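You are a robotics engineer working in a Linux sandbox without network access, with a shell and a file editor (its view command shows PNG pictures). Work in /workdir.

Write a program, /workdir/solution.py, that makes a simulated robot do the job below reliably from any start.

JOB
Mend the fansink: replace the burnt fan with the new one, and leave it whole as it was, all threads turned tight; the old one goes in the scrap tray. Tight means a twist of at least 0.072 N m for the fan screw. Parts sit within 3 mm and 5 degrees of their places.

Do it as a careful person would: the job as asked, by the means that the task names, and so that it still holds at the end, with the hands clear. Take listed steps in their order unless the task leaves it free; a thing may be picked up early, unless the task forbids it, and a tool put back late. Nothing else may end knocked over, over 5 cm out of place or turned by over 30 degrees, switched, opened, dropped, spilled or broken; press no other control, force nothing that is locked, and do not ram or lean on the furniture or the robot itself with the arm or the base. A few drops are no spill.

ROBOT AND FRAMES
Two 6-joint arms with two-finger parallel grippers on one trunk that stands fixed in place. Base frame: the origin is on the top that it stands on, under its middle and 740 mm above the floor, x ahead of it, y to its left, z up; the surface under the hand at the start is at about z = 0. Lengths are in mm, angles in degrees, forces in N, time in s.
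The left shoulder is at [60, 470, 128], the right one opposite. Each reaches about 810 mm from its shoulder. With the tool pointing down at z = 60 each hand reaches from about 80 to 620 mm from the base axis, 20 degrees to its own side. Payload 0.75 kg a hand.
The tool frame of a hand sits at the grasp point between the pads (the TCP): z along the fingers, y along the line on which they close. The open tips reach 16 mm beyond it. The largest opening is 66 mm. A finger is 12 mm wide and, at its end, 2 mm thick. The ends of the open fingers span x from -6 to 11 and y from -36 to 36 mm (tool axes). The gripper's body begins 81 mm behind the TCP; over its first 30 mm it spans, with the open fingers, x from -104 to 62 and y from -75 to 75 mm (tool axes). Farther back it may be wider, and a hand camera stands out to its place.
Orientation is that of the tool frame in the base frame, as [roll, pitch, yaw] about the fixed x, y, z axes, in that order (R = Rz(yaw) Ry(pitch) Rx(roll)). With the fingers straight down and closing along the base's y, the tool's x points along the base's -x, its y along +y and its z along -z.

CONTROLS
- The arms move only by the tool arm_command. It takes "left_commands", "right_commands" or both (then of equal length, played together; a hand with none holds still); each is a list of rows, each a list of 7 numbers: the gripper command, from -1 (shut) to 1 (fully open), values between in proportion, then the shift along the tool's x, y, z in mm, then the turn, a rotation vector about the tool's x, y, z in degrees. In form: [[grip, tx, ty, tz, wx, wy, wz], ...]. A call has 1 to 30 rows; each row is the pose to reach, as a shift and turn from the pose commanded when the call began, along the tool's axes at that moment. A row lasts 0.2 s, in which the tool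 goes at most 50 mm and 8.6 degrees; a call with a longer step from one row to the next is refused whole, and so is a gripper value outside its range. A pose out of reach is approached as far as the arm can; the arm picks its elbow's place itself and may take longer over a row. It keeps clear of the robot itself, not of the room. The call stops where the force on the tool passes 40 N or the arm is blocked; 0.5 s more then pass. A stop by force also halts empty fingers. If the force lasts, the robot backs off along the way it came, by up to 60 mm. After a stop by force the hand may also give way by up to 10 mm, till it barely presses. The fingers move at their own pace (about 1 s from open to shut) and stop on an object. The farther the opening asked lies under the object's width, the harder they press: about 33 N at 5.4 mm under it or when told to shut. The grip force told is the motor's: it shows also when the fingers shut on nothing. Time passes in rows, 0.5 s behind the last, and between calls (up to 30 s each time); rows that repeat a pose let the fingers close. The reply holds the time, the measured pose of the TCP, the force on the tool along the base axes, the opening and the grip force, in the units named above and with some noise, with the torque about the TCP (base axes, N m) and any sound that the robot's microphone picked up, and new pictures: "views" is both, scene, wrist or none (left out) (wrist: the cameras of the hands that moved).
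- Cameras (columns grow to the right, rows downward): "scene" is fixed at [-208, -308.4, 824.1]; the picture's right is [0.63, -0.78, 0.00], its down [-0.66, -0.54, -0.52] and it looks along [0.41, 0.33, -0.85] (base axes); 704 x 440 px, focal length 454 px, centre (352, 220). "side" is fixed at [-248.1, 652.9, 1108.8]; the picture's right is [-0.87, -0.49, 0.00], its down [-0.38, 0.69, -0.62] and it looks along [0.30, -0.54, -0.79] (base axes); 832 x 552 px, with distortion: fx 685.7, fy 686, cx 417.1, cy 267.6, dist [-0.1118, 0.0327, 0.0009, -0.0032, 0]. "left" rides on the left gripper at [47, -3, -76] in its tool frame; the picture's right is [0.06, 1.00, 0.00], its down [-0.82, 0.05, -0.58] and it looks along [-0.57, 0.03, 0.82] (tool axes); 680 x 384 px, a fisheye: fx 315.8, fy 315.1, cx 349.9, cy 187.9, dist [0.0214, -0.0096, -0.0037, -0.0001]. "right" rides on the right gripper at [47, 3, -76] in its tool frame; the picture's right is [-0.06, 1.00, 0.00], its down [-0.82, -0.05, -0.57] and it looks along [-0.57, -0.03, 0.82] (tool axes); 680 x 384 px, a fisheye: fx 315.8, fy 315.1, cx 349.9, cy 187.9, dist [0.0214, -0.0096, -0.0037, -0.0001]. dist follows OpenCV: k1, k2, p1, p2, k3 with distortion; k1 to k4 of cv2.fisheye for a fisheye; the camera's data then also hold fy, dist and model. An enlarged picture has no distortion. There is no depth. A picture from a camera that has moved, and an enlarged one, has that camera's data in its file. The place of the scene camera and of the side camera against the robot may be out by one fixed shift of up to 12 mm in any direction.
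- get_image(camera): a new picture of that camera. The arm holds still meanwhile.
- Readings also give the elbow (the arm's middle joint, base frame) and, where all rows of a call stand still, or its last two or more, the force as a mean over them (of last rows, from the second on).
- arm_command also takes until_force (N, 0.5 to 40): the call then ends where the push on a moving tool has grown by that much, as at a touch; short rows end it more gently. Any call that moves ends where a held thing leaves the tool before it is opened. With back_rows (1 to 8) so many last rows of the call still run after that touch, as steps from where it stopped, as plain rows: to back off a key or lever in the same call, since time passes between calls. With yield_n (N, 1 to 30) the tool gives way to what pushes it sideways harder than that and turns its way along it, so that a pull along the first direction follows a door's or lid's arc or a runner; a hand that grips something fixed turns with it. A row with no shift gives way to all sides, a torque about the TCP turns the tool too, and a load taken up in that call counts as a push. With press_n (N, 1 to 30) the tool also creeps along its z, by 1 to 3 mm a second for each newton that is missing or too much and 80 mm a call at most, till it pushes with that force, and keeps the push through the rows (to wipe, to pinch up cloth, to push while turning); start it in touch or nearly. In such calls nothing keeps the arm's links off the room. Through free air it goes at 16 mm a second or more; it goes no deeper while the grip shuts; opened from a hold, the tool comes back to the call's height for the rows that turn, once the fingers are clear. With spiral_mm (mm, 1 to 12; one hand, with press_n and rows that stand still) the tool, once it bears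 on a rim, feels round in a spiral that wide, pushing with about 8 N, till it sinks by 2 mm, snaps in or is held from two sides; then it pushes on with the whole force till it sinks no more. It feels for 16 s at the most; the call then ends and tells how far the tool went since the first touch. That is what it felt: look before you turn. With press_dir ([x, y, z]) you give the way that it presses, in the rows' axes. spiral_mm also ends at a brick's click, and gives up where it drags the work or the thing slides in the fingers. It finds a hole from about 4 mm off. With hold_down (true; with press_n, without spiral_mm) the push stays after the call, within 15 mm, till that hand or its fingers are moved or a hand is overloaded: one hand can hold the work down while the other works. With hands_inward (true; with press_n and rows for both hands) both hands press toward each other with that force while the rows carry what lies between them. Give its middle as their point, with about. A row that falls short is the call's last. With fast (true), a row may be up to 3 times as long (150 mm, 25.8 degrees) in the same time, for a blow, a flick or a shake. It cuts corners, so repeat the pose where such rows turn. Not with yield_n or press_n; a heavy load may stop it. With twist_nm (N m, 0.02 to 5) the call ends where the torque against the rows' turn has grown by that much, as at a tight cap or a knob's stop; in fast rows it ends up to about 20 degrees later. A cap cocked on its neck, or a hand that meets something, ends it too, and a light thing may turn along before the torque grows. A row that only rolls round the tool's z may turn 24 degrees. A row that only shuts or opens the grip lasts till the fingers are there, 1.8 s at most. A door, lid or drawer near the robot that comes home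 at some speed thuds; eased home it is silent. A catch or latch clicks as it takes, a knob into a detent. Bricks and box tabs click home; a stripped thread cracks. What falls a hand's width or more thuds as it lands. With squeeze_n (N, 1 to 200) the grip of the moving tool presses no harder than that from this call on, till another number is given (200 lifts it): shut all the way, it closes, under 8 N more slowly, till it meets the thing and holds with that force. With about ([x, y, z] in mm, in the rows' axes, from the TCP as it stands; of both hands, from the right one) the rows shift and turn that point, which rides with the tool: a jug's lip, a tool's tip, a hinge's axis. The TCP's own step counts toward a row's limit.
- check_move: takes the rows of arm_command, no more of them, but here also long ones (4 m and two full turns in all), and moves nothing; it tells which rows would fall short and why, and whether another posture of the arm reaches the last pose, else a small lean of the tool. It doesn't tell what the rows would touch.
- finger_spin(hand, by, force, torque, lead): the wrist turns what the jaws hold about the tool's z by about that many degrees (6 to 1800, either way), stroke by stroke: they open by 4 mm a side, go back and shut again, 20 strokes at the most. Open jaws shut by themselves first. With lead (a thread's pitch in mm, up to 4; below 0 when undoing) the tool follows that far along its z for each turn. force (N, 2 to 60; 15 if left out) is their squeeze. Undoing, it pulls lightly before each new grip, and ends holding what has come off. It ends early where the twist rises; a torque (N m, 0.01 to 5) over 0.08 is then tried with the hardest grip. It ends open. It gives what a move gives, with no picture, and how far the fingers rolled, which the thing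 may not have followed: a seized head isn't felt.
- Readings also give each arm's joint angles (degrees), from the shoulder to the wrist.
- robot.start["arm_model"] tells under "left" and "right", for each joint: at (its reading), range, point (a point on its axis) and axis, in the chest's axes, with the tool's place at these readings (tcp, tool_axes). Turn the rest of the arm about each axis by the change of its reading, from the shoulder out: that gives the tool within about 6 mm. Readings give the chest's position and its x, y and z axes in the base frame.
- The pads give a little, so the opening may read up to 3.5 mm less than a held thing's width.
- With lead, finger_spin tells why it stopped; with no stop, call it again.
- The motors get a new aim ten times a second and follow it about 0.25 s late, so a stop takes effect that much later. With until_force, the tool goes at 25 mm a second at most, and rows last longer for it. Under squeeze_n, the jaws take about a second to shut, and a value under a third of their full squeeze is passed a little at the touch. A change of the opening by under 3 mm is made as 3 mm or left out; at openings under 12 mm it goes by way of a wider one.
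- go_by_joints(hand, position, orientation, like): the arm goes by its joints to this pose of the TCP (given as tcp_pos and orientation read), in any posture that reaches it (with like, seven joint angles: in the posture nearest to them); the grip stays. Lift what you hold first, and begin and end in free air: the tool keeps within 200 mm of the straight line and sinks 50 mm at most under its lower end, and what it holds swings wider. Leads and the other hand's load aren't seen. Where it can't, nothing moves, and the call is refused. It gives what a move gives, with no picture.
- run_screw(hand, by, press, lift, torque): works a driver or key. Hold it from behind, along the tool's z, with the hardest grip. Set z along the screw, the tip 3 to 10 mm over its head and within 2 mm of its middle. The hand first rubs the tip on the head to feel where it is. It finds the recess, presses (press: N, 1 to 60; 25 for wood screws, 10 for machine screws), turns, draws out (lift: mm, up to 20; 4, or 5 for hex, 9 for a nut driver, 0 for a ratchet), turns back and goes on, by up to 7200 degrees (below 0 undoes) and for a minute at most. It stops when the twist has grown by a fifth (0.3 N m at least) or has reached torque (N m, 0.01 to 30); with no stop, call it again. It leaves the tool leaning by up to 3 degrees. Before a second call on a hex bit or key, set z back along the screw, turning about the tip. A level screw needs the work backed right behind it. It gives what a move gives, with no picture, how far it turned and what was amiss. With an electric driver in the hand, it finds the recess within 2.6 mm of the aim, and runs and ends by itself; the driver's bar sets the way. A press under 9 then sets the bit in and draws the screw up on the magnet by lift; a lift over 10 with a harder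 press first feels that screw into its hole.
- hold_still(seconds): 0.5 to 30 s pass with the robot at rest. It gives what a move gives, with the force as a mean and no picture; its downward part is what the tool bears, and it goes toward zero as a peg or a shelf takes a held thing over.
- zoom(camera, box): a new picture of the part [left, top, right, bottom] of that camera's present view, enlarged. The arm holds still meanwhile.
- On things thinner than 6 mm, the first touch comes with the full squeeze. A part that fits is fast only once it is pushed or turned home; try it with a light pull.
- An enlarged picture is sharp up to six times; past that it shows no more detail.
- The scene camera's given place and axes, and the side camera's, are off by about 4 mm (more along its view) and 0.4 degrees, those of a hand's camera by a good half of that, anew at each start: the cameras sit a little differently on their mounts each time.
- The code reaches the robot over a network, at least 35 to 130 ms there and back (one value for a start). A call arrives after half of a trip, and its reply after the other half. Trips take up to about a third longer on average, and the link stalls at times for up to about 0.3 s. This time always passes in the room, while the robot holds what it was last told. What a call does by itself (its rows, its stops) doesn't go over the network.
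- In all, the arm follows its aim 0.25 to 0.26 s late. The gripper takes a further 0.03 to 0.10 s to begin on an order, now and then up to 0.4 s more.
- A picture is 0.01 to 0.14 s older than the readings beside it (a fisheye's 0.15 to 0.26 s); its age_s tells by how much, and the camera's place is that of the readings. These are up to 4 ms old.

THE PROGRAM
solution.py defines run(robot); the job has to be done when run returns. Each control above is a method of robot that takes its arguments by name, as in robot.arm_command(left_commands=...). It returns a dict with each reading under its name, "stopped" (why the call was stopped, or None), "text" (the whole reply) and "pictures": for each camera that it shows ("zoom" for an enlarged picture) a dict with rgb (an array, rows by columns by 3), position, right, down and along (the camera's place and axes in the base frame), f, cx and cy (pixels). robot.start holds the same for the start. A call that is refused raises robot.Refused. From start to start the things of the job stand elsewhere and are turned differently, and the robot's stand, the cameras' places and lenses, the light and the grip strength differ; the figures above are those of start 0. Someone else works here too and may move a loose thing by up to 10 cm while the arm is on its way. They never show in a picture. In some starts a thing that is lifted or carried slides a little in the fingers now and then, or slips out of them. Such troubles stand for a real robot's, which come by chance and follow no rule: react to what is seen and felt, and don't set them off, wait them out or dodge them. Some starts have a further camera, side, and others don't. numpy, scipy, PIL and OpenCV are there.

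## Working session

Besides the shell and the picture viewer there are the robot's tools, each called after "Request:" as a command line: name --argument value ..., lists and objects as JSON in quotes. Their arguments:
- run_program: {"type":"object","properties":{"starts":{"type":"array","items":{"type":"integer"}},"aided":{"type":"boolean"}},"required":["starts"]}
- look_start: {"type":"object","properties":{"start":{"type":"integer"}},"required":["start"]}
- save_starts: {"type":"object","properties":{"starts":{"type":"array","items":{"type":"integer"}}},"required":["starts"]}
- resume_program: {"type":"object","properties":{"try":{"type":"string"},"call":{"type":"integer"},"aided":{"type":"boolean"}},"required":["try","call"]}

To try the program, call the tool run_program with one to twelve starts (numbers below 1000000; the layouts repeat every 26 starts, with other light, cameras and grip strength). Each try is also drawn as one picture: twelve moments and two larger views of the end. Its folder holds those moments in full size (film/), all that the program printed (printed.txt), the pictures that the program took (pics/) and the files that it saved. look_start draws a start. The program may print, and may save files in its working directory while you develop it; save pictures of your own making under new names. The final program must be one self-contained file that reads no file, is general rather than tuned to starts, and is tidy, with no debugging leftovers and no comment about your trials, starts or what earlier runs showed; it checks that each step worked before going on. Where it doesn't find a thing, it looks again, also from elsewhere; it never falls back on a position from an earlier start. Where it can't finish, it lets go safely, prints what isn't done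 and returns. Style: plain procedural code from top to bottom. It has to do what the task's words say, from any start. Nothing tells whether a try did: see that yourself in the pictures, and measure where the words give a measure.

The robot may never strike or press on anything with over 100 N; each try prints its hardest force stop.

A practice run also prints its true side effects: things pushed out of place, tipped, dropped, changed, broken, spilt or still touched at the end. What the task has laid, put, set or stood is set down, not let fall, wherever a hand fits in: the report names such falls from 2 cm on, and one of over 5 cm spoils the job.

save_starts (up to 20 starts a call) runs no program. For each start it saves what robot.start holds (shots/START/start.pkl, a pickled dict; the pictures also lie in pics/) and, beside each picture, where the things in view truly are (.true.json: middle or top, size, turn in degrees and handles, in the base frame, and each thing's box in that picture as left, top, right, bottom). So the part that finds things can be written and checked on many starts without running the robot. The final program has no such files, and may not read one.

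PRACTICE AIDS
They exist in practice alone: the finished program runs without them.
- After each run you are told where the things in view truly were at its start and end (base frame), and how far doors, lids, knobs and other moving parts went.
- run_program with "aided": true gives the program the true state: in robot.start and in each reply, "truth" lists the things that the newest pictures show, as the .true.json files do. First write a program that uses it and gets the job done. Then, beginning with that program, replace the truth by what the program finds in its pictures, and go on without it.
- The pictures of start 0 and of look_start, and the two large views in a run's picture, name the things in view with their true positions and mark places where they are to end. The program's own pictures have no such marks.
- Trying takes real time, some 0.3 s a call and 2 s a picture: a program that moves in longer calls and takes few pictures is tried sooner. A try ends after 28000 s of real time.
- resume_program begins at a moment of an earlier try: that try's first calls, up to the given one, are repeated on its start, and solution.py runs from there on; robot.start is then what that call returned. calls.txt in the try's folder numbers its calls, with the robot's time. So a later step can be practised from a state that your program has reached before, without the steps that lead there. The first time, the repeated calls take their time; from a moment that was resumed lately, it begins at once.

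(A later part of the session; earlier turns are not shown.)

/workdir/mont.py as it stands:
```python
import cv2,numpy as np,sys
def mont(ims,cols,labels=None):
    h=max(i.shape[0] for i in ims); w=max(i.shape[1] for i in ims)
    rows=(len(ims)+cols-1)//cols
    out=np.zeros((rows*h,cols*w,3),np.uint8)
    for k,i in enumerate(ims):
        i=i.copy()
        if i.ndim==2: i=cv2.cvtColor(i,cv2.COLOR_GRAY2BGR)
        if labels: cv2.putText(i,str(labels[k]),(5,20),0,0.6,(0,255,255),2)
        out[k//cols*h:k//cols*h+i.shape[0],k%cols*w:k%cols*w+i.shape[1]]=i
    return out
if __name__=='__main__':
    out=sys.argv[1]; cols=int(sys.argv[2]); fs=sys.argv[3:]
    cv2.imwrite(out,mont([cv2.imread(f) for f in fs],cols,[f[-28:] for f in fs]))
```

View /workdir/w/m1.png

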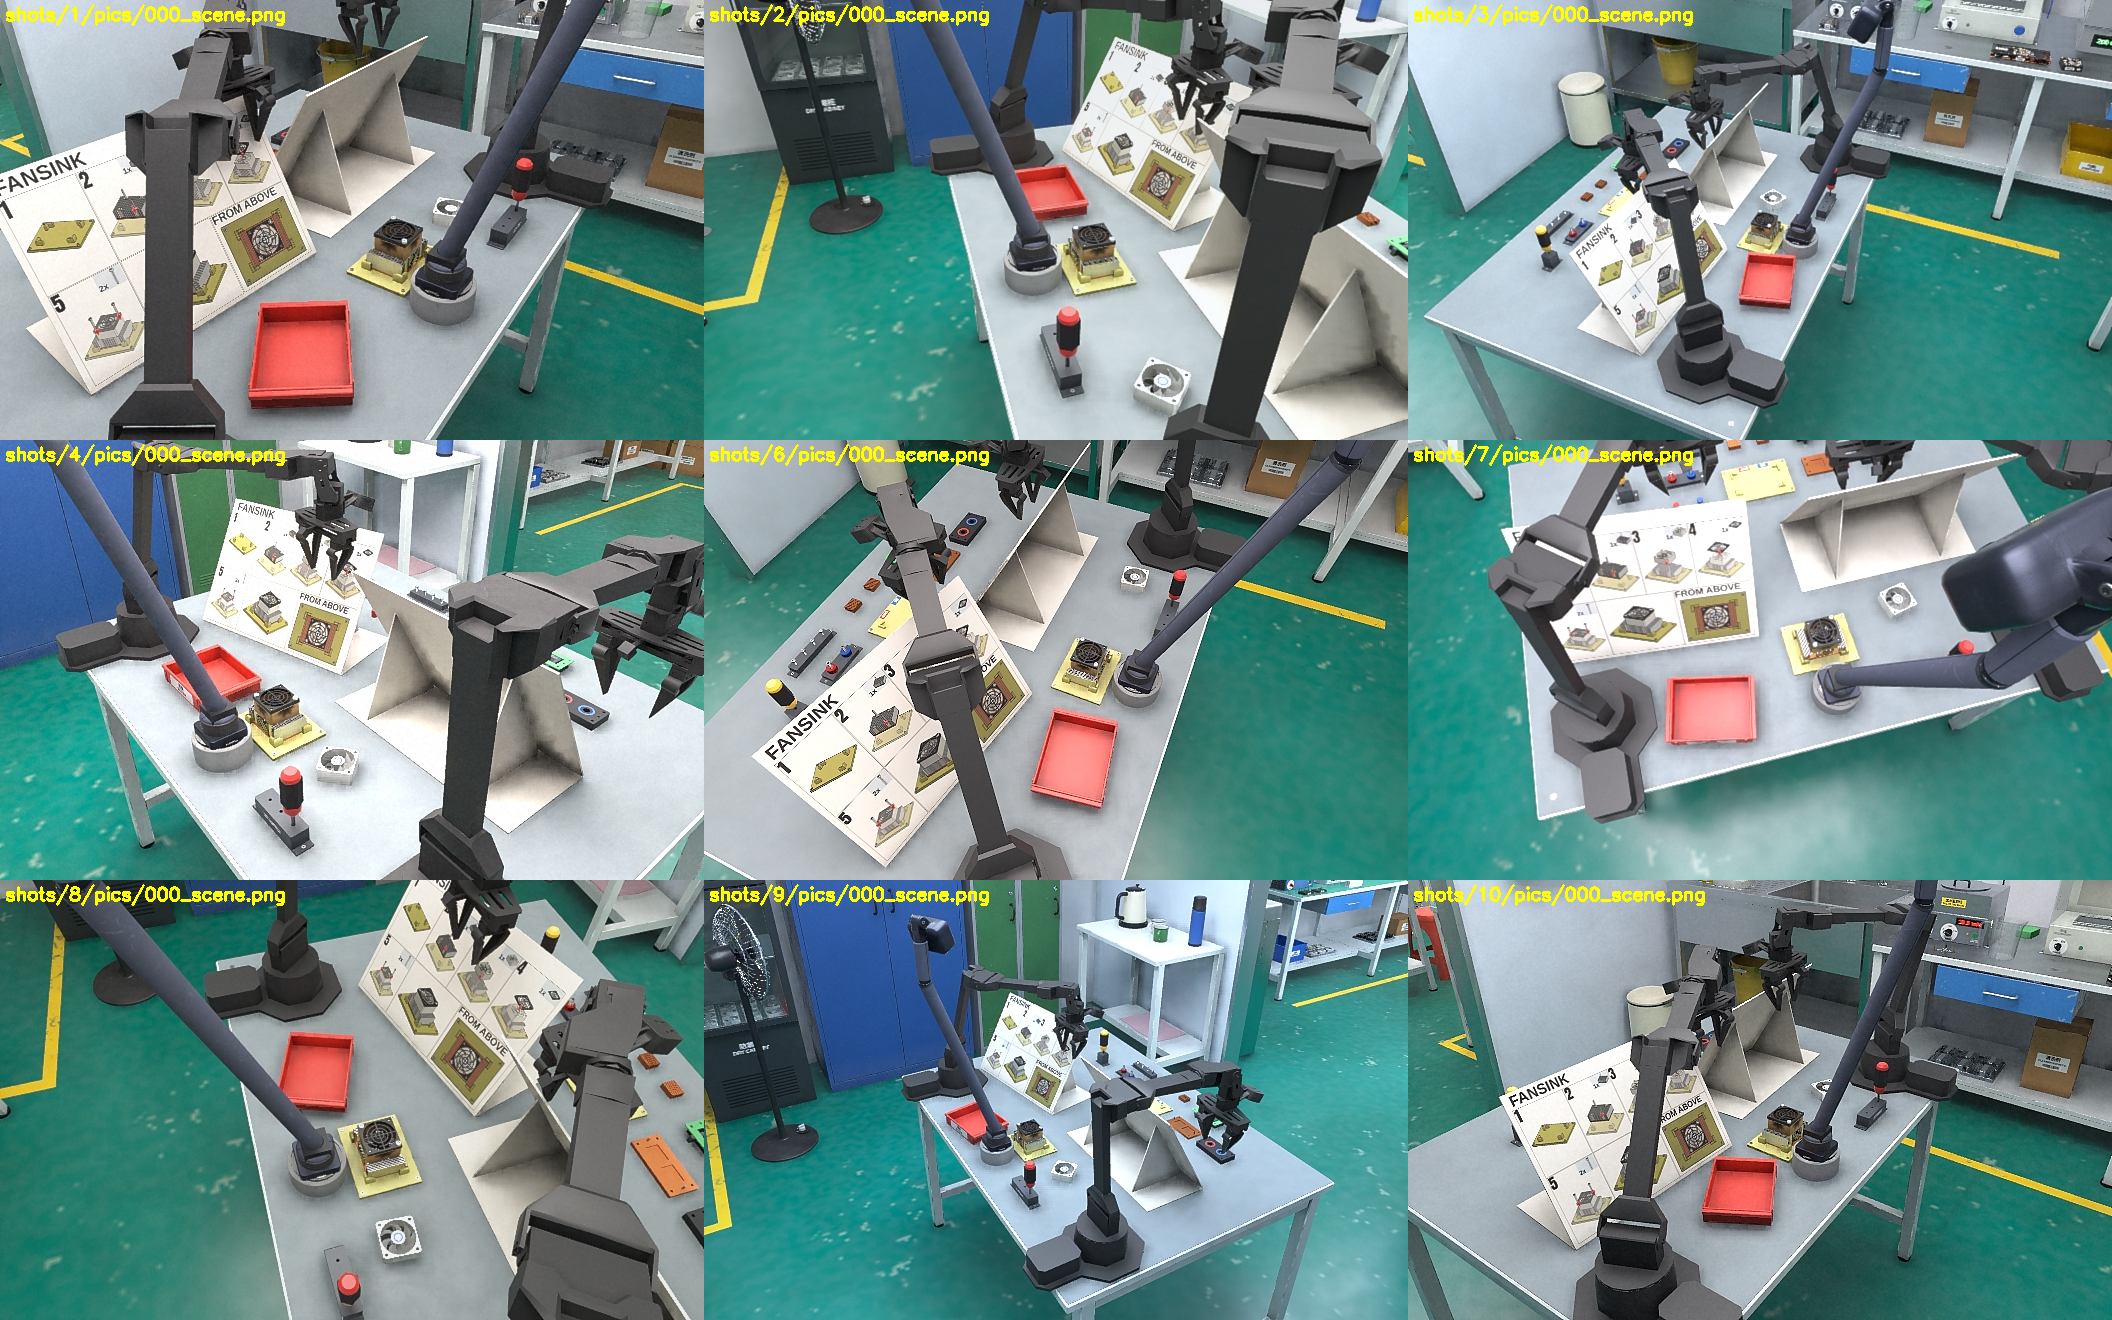

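View /workdir/w/m2.png

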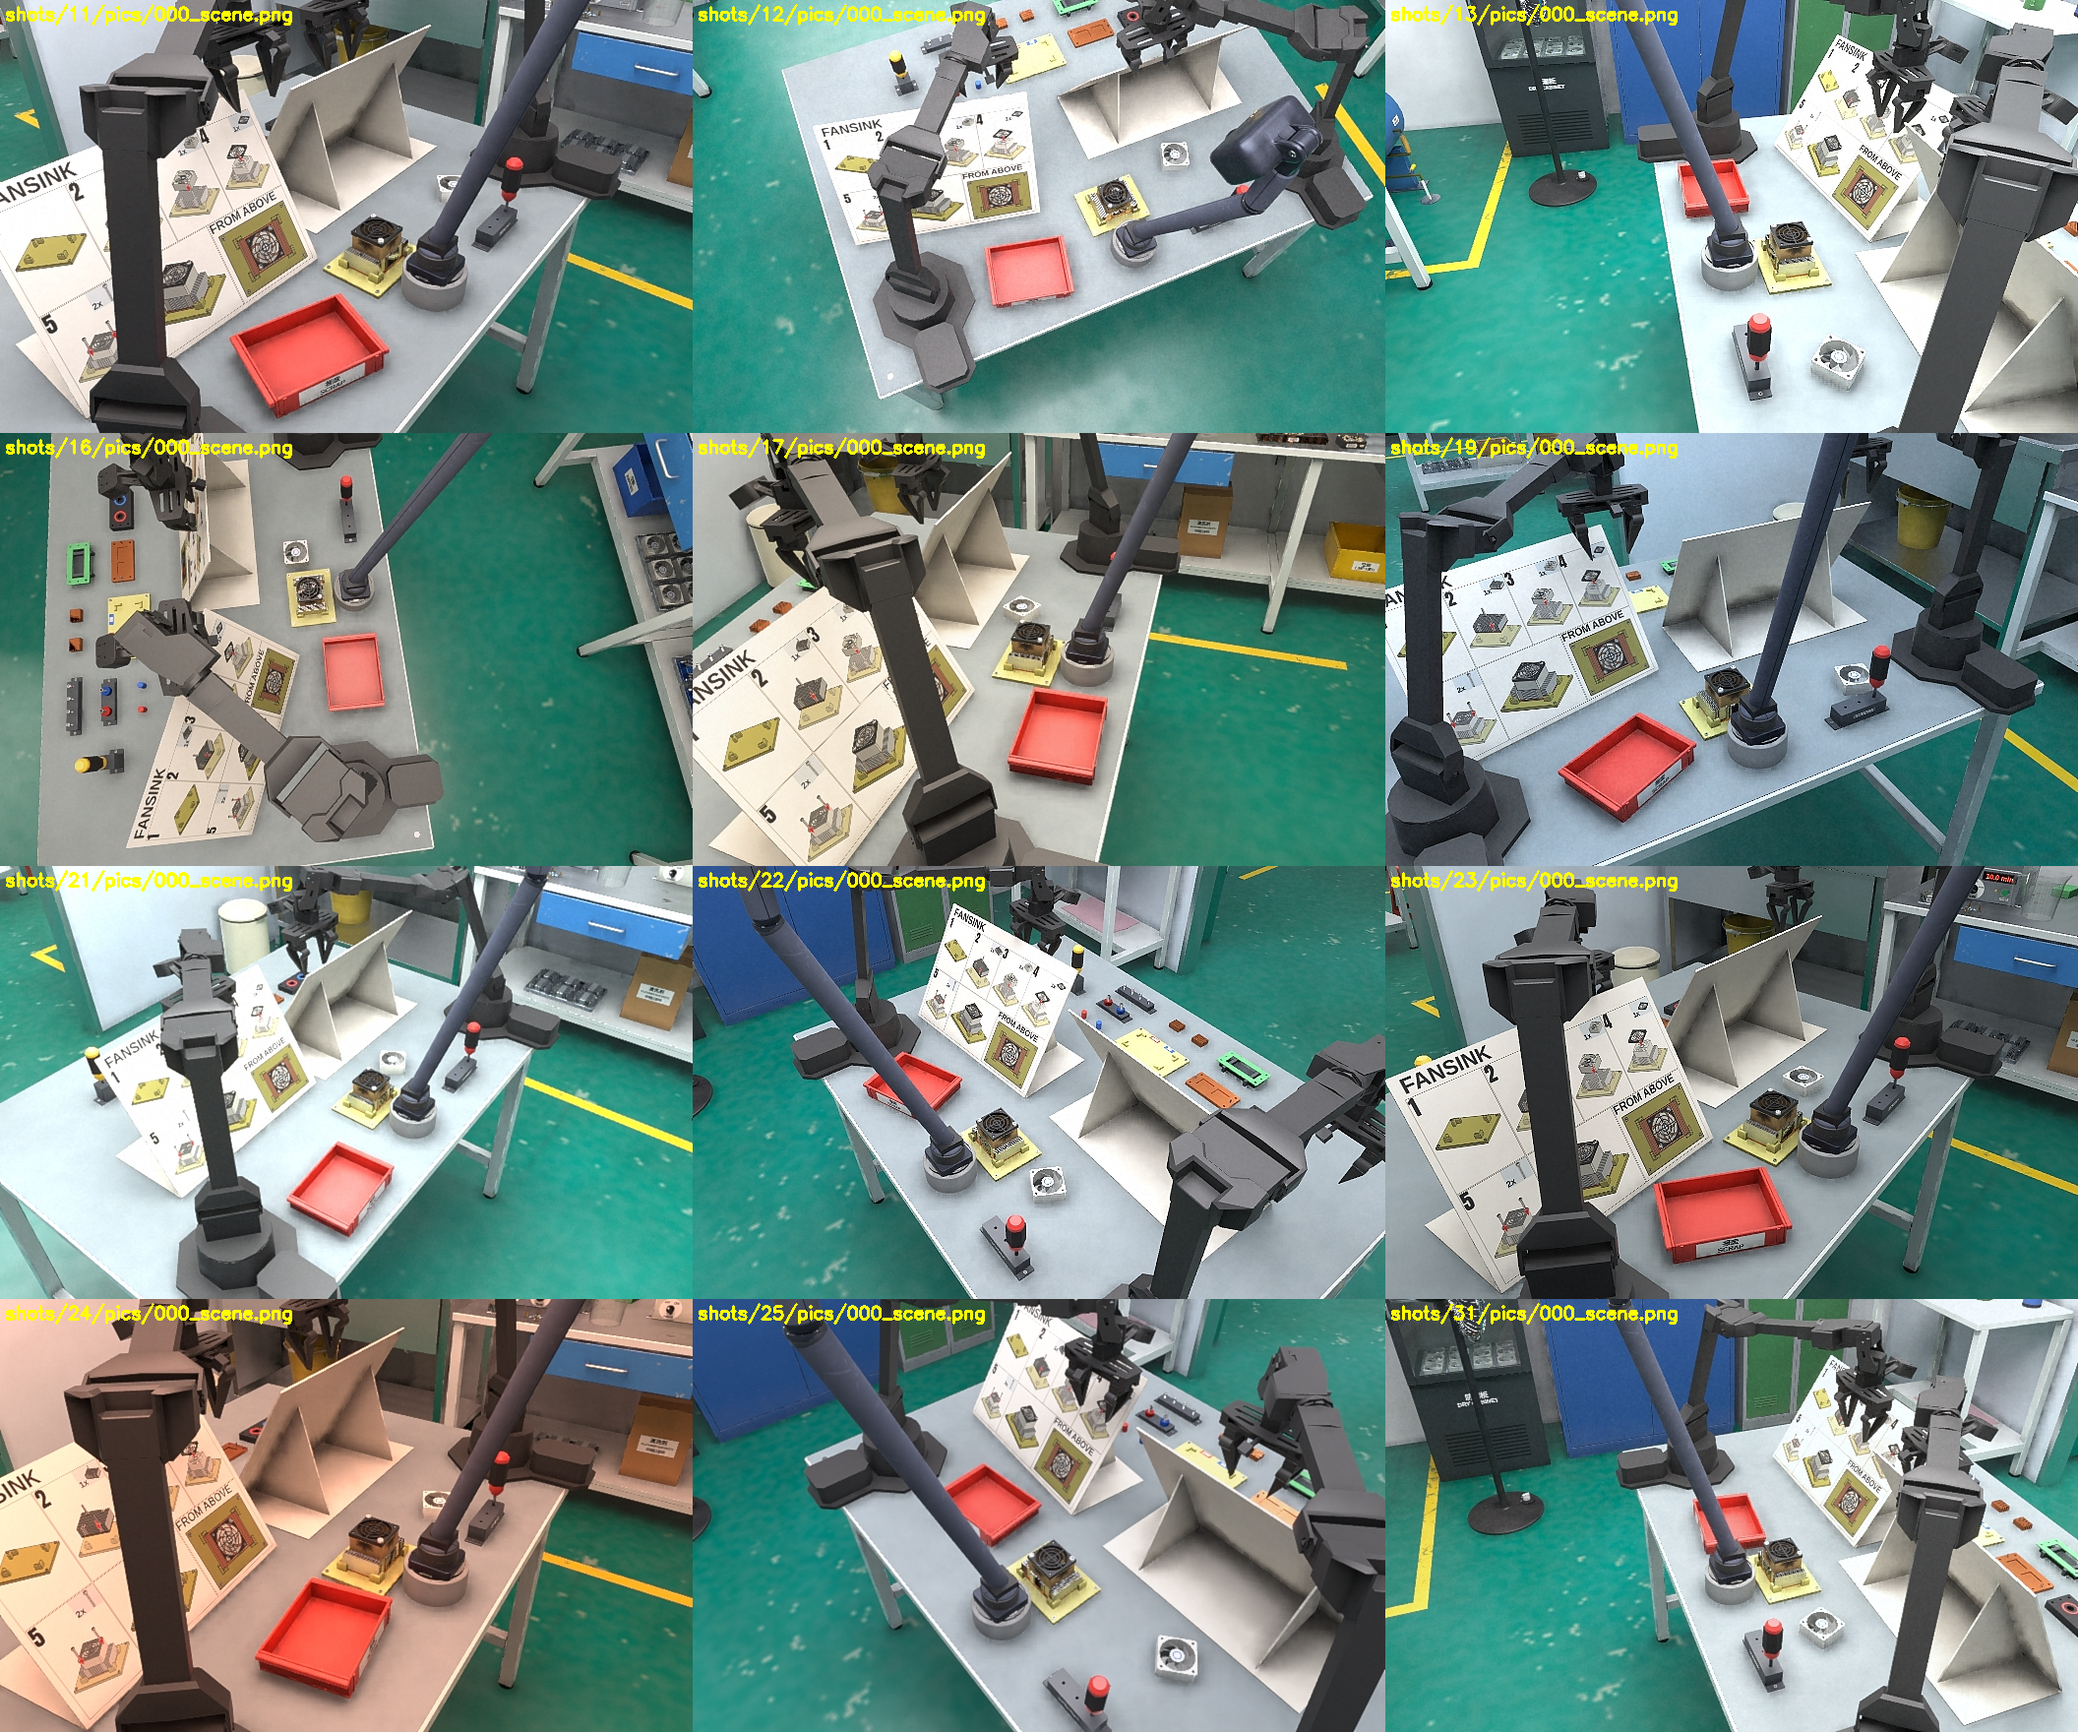

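```bash
cd /workdir; cat > solution.py <<'E'
import numpy as np, cv2
def proj(c,p):
    d=np.array(p,float)-c['position']
    x,y,z=d@c['right'],d@c['down'],d@c['along']
    return c['cx']+c['f']*x/z, c['cy']+c['f']*y/z
def run(robot):
    T=robot.start['truth']
    print(T if not isinstance(T,list) else T[:3])
    if isinstance(T,dict): T=T['things']
    by={t['name']:t for t in T if 'centre' in t}
    for cam in ('scene','side'):
        c=robot.start['pictures'][cam]
        for name,r in (('server heat sink',45),('new fan',35),('short cross screwdriver',70),('fansink leaflet',130)):
            if name not in by: continue
            u,v=proj(c,by[name]['centre'])
            try:
                z=robot.zoom(camera=cam,box=[int(max(0,u-r*1.3)),int(max(0,v-r)),int(u+r*1.3),int(v+r)])
                print(cam,name,{k:(v if k!='rgb' else v.shape) for k,v in z['pictures']['zoom'].items()}, z['time'])
            except robot.Refused as e: print(e)
    print(z['text'])
E
```

```text
(no output)
```

Request:
run_program --starts '[8]' --aided true

```text
start 8: the program crashed; ended at 0 s after 1 calls; force stops 0; side effects: none; picture: runs/003_start8/film.png
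truly, at the start (base frame, mm): server heat sink middle [110.0, 0.0, 39.0], turned -90.0 degrees; new fan middle [91.0, -159.0, 13.0], turned -95.0 degrees; finger guard middle [110.0, 0.0, 66.0], turned -90.0 degrees; fan screw middle [134.0, -25.0, 54.0], turned -90.0 degrees; burnt fan middle [110.0, 0.0, 51.0], turned -90.0 degrees; scrap tray top [48.0, 204.0, 4.0], turned -112.0 degrees; cold plate leaflet middle [342.0, -212.0, 133.0], turned 91.0 degrees; fansink leaflet middle [347.0, 253.0, 133.0], turned -75.0 degrees; copper base plate middle [580.0, -160.0, 9.0], turned 90.0 degrees; manifold block middle [580.0, -305.0, 8.0], turned 90.0 degrees; scrap tray middle [48.0, 204.0, 18.0], turned -112.0 degrees; short cross screwdriver middle [-10.0, -233.0, 69.0], turned -90.0 degrees; hex driver middle [602.0, 340.0, 69.0], turned 90.0 degrees; fibre gasket middle [685.0, -160.0, 18.0], turned 90.0 degrees; hose fitting middle [615.0, 176.0, 23.0], turned 90.0 degrees; hose fitting middle [615.0, 224.0, 23.0], turned 90.0 degrees
truly, at the end (base frame, mm): server heat sink middle [110.0, 0.0, 39.0], turned -90.0 degrees; new fan middle [91.0, -159.0, 13.0], turned -95.0 degrees; finger guard middle [110.0, 0.0, 66.0], turned -90.0 degrees; fan screw middle [86.0, 24.0, 54.0], turned -90.0 degrees; fan screw middle [134.0, -25.0, 54.0], turned -90.0 degrees; burnt fan middle [110.0, 0.0, 51.0], turned -90.0 degrees; scrap tray top [48.0, 204.0, 4.0], turned -112.0 degrees; cold plate leaflet middle [342.0, -212.0, 133.0], turned 91.0 degrees; fansink leaflet middle [347.0, 253.0, 133.0], turned -75.0 degrees; copper base plate middle [580.0, -160.0, 9.0], turned 90.0 degrees; manifold block middle [580.0, -305.0, 8.0], turned 90.0 degrees; scrap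 tray middle [48.0, 204.0, 18.0], turned -112.0 degrees; short cross screwdriver middle [-10.0, -233.0, 69.0], turned -90.0 degrees; hex driver middle [602.0, 340.0, 69.0], turned 90.0 degrees; fibre gasket middle [685.0, -160.0, 18.0], turned 90.0 degrees; hose fitting middle [615.0, 176.0, 23.0], turned 90.0 degrees
[{'name': 'server heat sink', 'centre': [110.0, 0.0, 39.0], 'size': [90.0, 66.0, 61.0], 'yaw': -90.0, 'tilt': 0, 'foot_top_z': [8.0, 69.0]}, {'name': 'new fan', 'centre': [91.0, -159.0, 13.0], 'size': [60.0, 60.0, 25.0], 'yaw': -95.0, 'tilt': 0, 'foot_top_z': [0.0, 25.0]}, {'name': 'finger guard', 'centre': [110.0, 0.0, 66.0], 'size': [60.0, 60.0, 7.0], 'yaw': -90.0, 'tilt': 0, 'foot_top_z': [63.0, 70.0]}]
Traceback (most recent call last):
  File "solution.py", line 18, in run
    print(cam,name,{k:(v if k!='rgb' else v.shape) for k,v in z['pictures']['zoom'].items()}, z['time'])
                                                                                              ~^^^^^^^^
KeyError: 'time'
```

```bash
cd /workdir; sed -i "s/, z\['time'\])/, list(z))/" solution.py
```

```text
(no output)
```

Request:
run_program --starts '[8]' --aided true

```text
start 8: the program ran to its end; ended at 0 s after 8 calls; force stops 0; side effects: cold plate leaflet is still touched; picture: runs/004_start8/film.png
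truly, at the start (base frame, mm): server heat sink middle [110.0, 0.0, 39.0], turned -90.0 degrees; new fan middle [91.0, -159.0, 13.0], turned -95.0 degrees; finger guard middle [110.0, 0.0, 66.0], turned -90.0 degrees; fan screw middle [134.0, -25.0, 54.0], turned -90.0 degrees; burnt fan middle [110.0, 0.0, 51.0], turned -90.0 degrees; scrap tray top [48.0, 204.0, 4.0], turned -112.0 degrees; cold plate leaflet middle [342.0, -212.0, 133.0], turned 91.0 degrees; fansink leaflet middle [347.0, 253.0, 133.0], turned -75.0 degrees; copper base plate middle [580.0, -160.0, 9.0], turned 90.0 degrees; manifold block middle [580.0, -305.0, 8.0], turned 90.0 degrees; scrap tray middle [48.0, 204.0, 18.0], turned -112.0 degrees; short cross screwdriver middle [-10.0, -233.0, 69.0], turned -90.0 degrees; hex driver middle [602.0, 340.0, 69.0], turned 90.0 degrees; fibre gasket middle [685.0, -160.0, 18.0], turned 90.0 degrees; hose fitting middle [615.0, 176.0, 23.0], turned 90.0 degrees; hose fitting middle [615.0, 224.0, 23.0], turned 90.0 degrees
truly, at the end (base frame, mm): server heat sink middle [110.0, 0.0, 39.0], turned -90.0 degrees; new fan middle [91.0, -159.0, 13.0], turned -95.0 degrees; finger guard middle [110.0, 0.0, 66.0], turned -90.0 degrees; fan screw middle [86.0, 24.0, 54.0], turned -90.0 degrees; fan screw middle [134.0, -25.0, 54.0], turned -90.0 degrees; burnt fan middle [110.0, 0.0, 51.0], turned -90.0 degrees; scrap tray top [48.0, 204.0, 4.0], turned -112.0 degrees; cold plate leaflet middle [342.0, -212.0, 133.0], turned 91.0 degrees; fansink leaflet middle [347.0, 253.0, 133.0], turned -75.0 degrees; copper base plate middle [580.0, -160.0, 9.0], turned 90.0 degrees; manifold block middle [580.0, -305.0, 8.0], turned 90.0 degrees; scrap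 tray middle [48.0, 204.0, 18.0], turned -112.0 degrees; short cross screwdriver middle [-10.0, -233.0, 69.0], turned -90.0 degrees; hex driver middle [602.0, 340.0, 69.0], turned 90.0 degrees; fibre gasket middle [685.0, -160.0, 18.0], turned 90.0 degrees; hose fitting middle [615.0, 176.0, 23.0], turned 90.0 degrees
.5881]), 'along': array([ 0.1606,  0.5657, -0.8088]), 'f': 2499.1, 'cx': 246.9, 'cy': -24.4, 'age_s': 0.076, 'rgb': (440, 704, 3)} ['stopped', 'text', '4.89 times; it has an f, cx and cy of its own', 'truth', 'pictures']
scene new fan {'position': array([ -49.6, -423. ,  806.1]), 'right': array([ 0.962, -0.273,  0.   ]), 'down': array([-0.2208, -0.7781, -0.5881]), 'along': array([ 0.1606,  0.5657, -0.8088]), 'f': 3213.1, 'cx': 103.7, 'cy': -685.1, 'age_s': 0.092, 'rgb': (440, 704, 3)} ['stopped', 'text', '6.29 times; it has an f, cx and cy of its own', 'truth', 'pictures']
489 is not a number from 0 to 440
scene fansink leaflet {'position': array([ -49.6, -423. ,  806.1]), 'right': array([ 0.962, -0.273,  0.   ]), 'down': array([-0.2208, -0.7781, -0.5881]), 'along': array([ 0.1606,  0.5657, -0.8088]), 'f': 949.0, 'cx': 164.5, 'cy': 408.4, 'age_s': 0.093, 'rgb': (440, 704, 3)} ['stopped', 'text', '1.86 times; it has an f, cx and cy of its own', 'truth', 'pictures']
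side server heat sink {'position': array([-745.2,  672.4,  749.3]), 'right': array([-0.6046, -0.7965,  0.    ]), 'down': array([-0.4068,  0.3088, -0.8598]), 'along': array([ 0.6848, -0.5198, -0.5107]), 'f': 4184.4, 'cx': 357.8, 'cy': 101.4, 'age_s': 0.093, 'rgb': (550, 832, 3)} ['stopped', 'text', '6.10 times; it has an f, cx and cy of its own', 'truth', 'pictures']
side new fan {'position': array([-745.2,  672.4,  749.3]), 'right': array([-0.6046, -0.7965,  0.    ]), 'down': array([-0.4068,  0.3088, -0.8598]), 'along': array([ 0.6848, -0.5198, -0.5107]), 'f': 5363.4, 'cx': -192.7, 'cy': 138.4, 'age_s': 0.086, 'rgb': (550, 832, 3)} ['stopped', 'text', '7.82 times; it has an f, cx and cy of its own', 'truth', 'pictures']
side short cross screwdriver {'position': array([-745.2,  672.4,  749.3]), 'right': array([-0.6046, -0.7965,  0.    ]), 'down': array([-0.4068,  0.3088, -0.8598]), 'along': array([ 0.6848, -0.5198, -0.5107]), 'f': 2653.4, 'cx': -145.3, 'cy': 266.1, 'age_s': 0.103, 'rgb': (550, 832, 3)} ['stopped', 'text', '3.87 times; it has an f, cx and cy of its own', 'truth', 'pictures']
side fansink leaflet {'position': array([-745.2,  672.4,  749.3]), 'right': array([-0.6046, -0.7965,  0.    ]), 'down': array([-0.4068,  0.3088, -0.8598]), 'along': array([ 0.6848, -0.5198, -0.5107]), 'f': 1411.0, 'cx': 786.1, 'cy': 325.9, 'age_s': 0.096, 'rgb': (550, 832, 3)} ['stopped', 'text', '2.06 times; it has an f, cx and cy of its own', 'truth', 'pictures']
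2.06 times; it has an f, cx and cy of its own
```

```bash
cd /workdir; ls -R runs/004_start8; cat runs/004_start8/calls.txt; python3 mont.py w/m1.png 2 $(ls runs/004_start8/pics/*zoom.png)
```

```text
runs/004_start8:
calls.txt
film
film.png
pics
printed.txt
solution.py

runs/004_start8/film:
00_0s.png
01_0s.png
02_0s.png
03_0s.png
04_0s.png
05_0s.png
06_0s.png
07_0s.png
08_0s.png
09_0s.png
10_0s.png
11_0s.png

runs/004_start8/pics:
000_left.json
000_left.png
000_right.json
000_right.png
000_scene.json
000_scene.png
000_side.json
000_side.png
001_zoom.json
001_zoom.png
002_zoom.json
002_zoom.png
003_zoom.json
003_zoom.png
004_zoom.json
004_zoom.png
005_zoom.json
005_zoom.png
006_zoom.json
006_zoom.png
007_zoom.json
007_zoom.png
1 0.1 s zoom
2 0.1 s zoom
3 0.2 s zoom
4 0.3 s zoom
5 0.4 s zoom
6 0.4 s zoom
7 0.5 s zoom
```

View /workdir/w/m1.png

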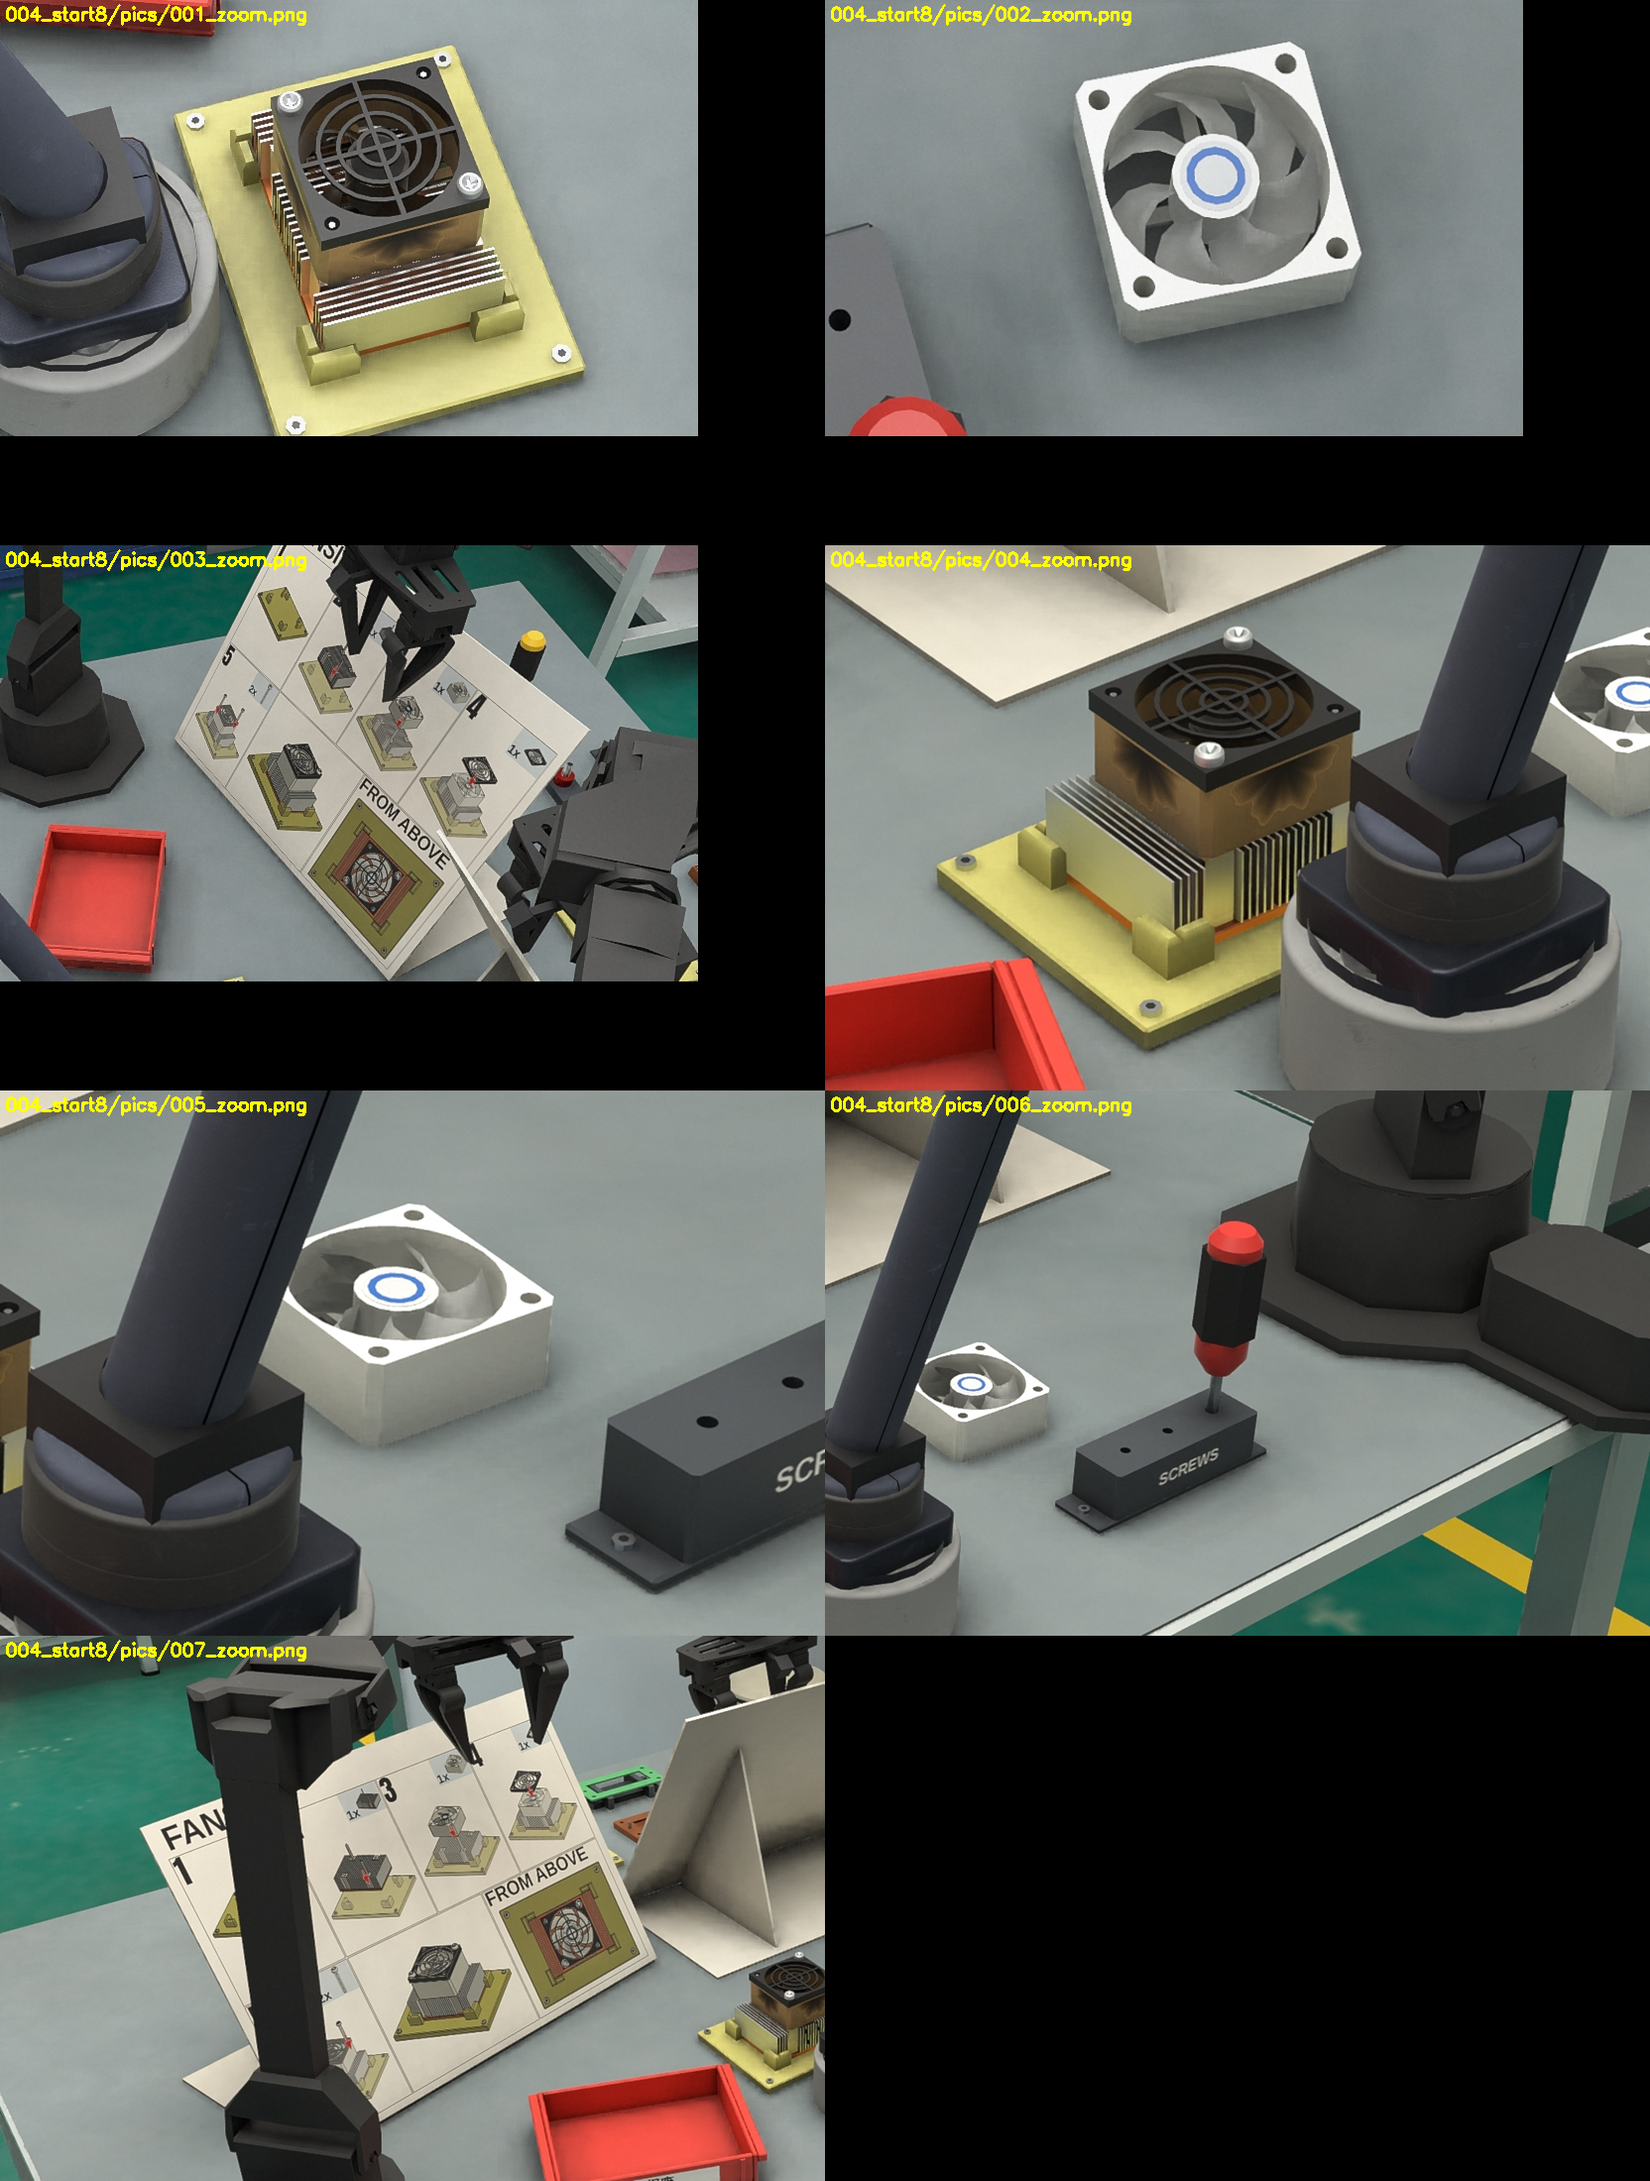

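View /workdir/runs/004_start8/film.png

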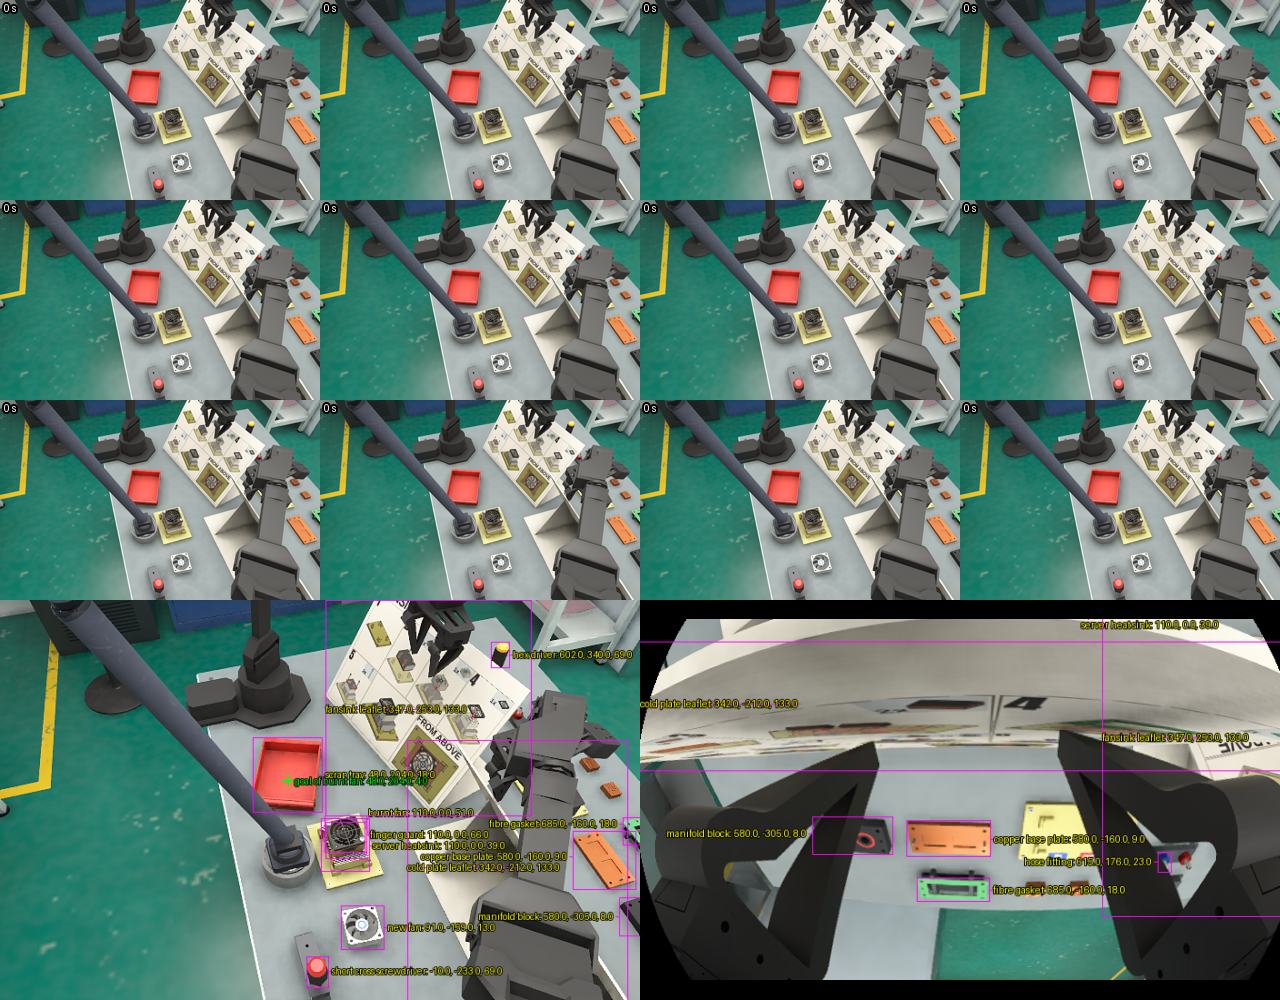

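```bash
cd /workdir; cat > lib0.py <<'E'
import numpy as np, cv2, pickle
from scipy.spatial.transform import Rotation as Rot
np.set_printoptions(precision=2,suppress=True,linewidth=160)
S={}
def rpy(o): return Rot.from_euler('xyz',o,degrees=True).as_matrix()
def rv(R): return Rot.from_matrix(R).as_rotvec(degrees=True)
def mat(v): return Rot.from_rotvec(v,degrees=True).as_matrix()
def down(yaw): return rpy([180,0,yaw])
def note(r):
    for k,v in r.items():
        if k.startswith('left_') or k.startswith('right_') or k=='time': S[k]=v
    S['last']=r
    return r
def pose(h): return np.array(S[h+'_tcp_pos'],float), rpy(S[h+'_orientation'])
def init(robot):
    S['robot']=robot; note(robot.start); S['grip']={'left':1,'right':1}; S['log']=[]
def rows(h,dp,dR,grip=None,step=40,turn=7,hold=0):
    p,R=pose(h)
    t=R.T@np.array(dp,float); w=R.T@rv(dR)
    n=int(max(1,np.ceil(np.linalg.norm(t)/step),np.ceil(np.linalg.norm(w)/turn)))
    if grip is not None: S['grip'][h]=grip
    g=S['grip'][h]
    out=[[g,*(t*k/n),*(w*k/n)] for k in range(1,n+1)]
    return [list(map(float,r)) for r in out+[out[-1]]*hold]
def rel(h,dp,dR=np.eye(3),grip=None,step=40,turn=7,hold=0,**kw):
    r=note(S['robot'].arm_command(**{h+'_commands':rows(h,dp,dR,grip,step,turn,hold)},**kw))
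    if r['stopped']: print('STOP',r['stopped'])
    return r
def go(h,P,Rt=None,**kw):
    p,R=pose(h)
    return rel(h,np.array(P,float)-p,np.eye(3) if Rt is None else Rt@R.T,**kw)
def show(h,tag=''):
    print(tag,h,'t',S['time'],S[h+'_tcp_pos'],S[h+'_orientation'],'F',S[h+'_contact_force'],'T',S[h+'_wrist_torque'],'w',S[h+'_gripper_width'],S[h+'_gripper_force'],'q',S[h+'_joint angles'])
def snap(cam,box=None,tag=''):
    r=S['robot'].zoom(camera=cam,box=box) if box else S['robot'].get_image(camera=cam)
    c=r['pictures']['zoom' if box else cam]
    S['log'].append(dict(tag=tag,cam=cam,box=box,pic=c,state={k:v for k,v in S.items() if k.startswith('left_') or k.startswith('right_')}))
    return c
def dump(name): pickle.dump(S['log'],open(name,'wb'))
E
cat > solution.py <<'E'
from lib0 import *
def run(robot):
    init(robot)
    for h in('left','right'):
        p,R=pose(h); go(h,[p[0],p[1],340]); show(h)
    go('left',[120,250,300],down(180)); show('left')
    r=go('right',[120,-200,340],down(180)); show('right'); print(r['text'])
    go('right',[110,0,150],down(180)); show('right')
    snap('right');snap('scene');snap('side')
    go('right',[110,0,150],down(180)); show('right')
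    go('right',[110,0,110],down(180)); show('right')
    snap('right');snap('right',[180,0,520,192]);snap('right',[0,0,680,384])
    for d in ([1,0,0],[1,0,0],[1,0,0],[1,0,0],[-1,0,0],[-1,0,0],[-1,0,0],[-1,0,0],[-1,0,0],[-1,0,0],[0,1,0],[0,1,0],[0,1,0],[0,1,0],[0,1,0],[0,-1,0],[0,-1,0],[0,-1,0],[0,-1,0],[0,-1,0],[0,-1,0],[0,-1,0],[0,0,1],[0,0,1],[0,0,1],[0,0,1],[0,0,1],[0,0,1],[0,0,1],[0,0,1]):
        rel('right',d); show('right',d)
    rel('right',[0,0,0],grip=-1,hold=2); show('right')
    snap('right');snap('right',[250,80,450,200])
    go('right',[110,0,130],down(270),grip=1); show('right')
    snap('right');snap('scene');snap('side')
    dump('e1.pkl')
E
```

```text
(no output)
```

Request:
run_program --starts '[8]'

```text
start 8: the program crashed; ended at 0 s after 0 calls; force stops 0; side effects: none; picture: runs/005_start8/film.png
truly, at the start (base frame, mm): server heat sink middle [110.0, 0.0, 39.0], turned -90.0 degrees; new fan middle [91.0, -159.0, 13.0], turned -95.0 degrees; finger guard middle [110.0, 0.0, 66.0], turned -90.0 degrees; fan screw middle [134.0, -25.0, 54.0], turned -90.0 degrees; burnt fan middle [110.0, 0.0, 51.0], turned -90.0 degrees; scrap tray top [48.0, 204.0, 4.0], turned -112.0 degrees; cold plate leaflet middle [342.0, -212.0, 133.0], turned 91.0 degrees; fansink leaflet middle [347.0, 253.0, 133.0], turned -75.0 degrees; copper base plate middle [580.0, -160.0, 9.0], turned 90.0 degrees; manifold block middle [580.0, -305.0, 8.0], turned 90.0 degrees; scrap tray middle [48.0, 204.0, 18.0], turned -112.0 degrees; short cross screwdriver middle [-10.0, -233.0, 69.0], turned -90.0 degrees; hex driver middle [602.0, 340.0, 69.0], turned 90.0 degrees; fibre gasket middle [685.0, -160.0, 18.0], turned 90.0 degrees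; hose fitting middle [615.0, 176.0, 23.0], turned 90.0 degrees; hose fitting middle [615.0, 224.0, 23.0], turned 90.0 degrees
truly, at the end (base frame, mm): server heat sink middle [110.0, 0.0, 39.0], turned -90.0 degrees; new fan middle [91.0, -159.0, 13.0], turned -95.0 degrees; finger guard middle [110.0, 0.0, 66.0], turned -90.0 degrees; fan screw middle [134.0, -25.0, 54.0], turned -90.0 degrees; burnt fan middle [110.0, 0.0, 51.0], turned -90.0 degrees; scrap tray top [48.0, 204.0, 4.0], turned -112.0 degrees; cold plate leaflet middle [342.0, -212.0, 133.0], turned 91.0 degrees; fansink leaflet middle [347.0, 253.0, 133.0], turned -75.0 degrees; copper base plate middle [580.0, -160.0, 9.0], turned 90.0 degrees; manifold block middle [580.0, -305.0, 8.0], turned 90.0 degrees; scrap tray middle [48.0, 204.0, 18.0], turned -112.0 degrees; short cross screwdriver middle [-10.0, -233.0, 69.0], turned -90.0 degrees; hex driver middle [602.0, 340.0, 69.0], turned 90.0 degrees; fibre gasket middle [685.0, -160.0, 18.0], turned 90.0 degrees; hose fitting middle [615.0, 176.0, 23.0], turned 90.0 degrees; hose fitting middle [615.0, 224.0, 23.0], turned 90.0 degrees
Traceback (most recent call last):
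  File "solution.py", line 1, in <module>
    from lib0 import *
ModuleNotFoundError: No module named 'lib0'
```

```bash
cd /workdir; tail -n +2 solution.py > e1.py; cat lib0.py e1.py > solution.py
```

```text
(no output)
```

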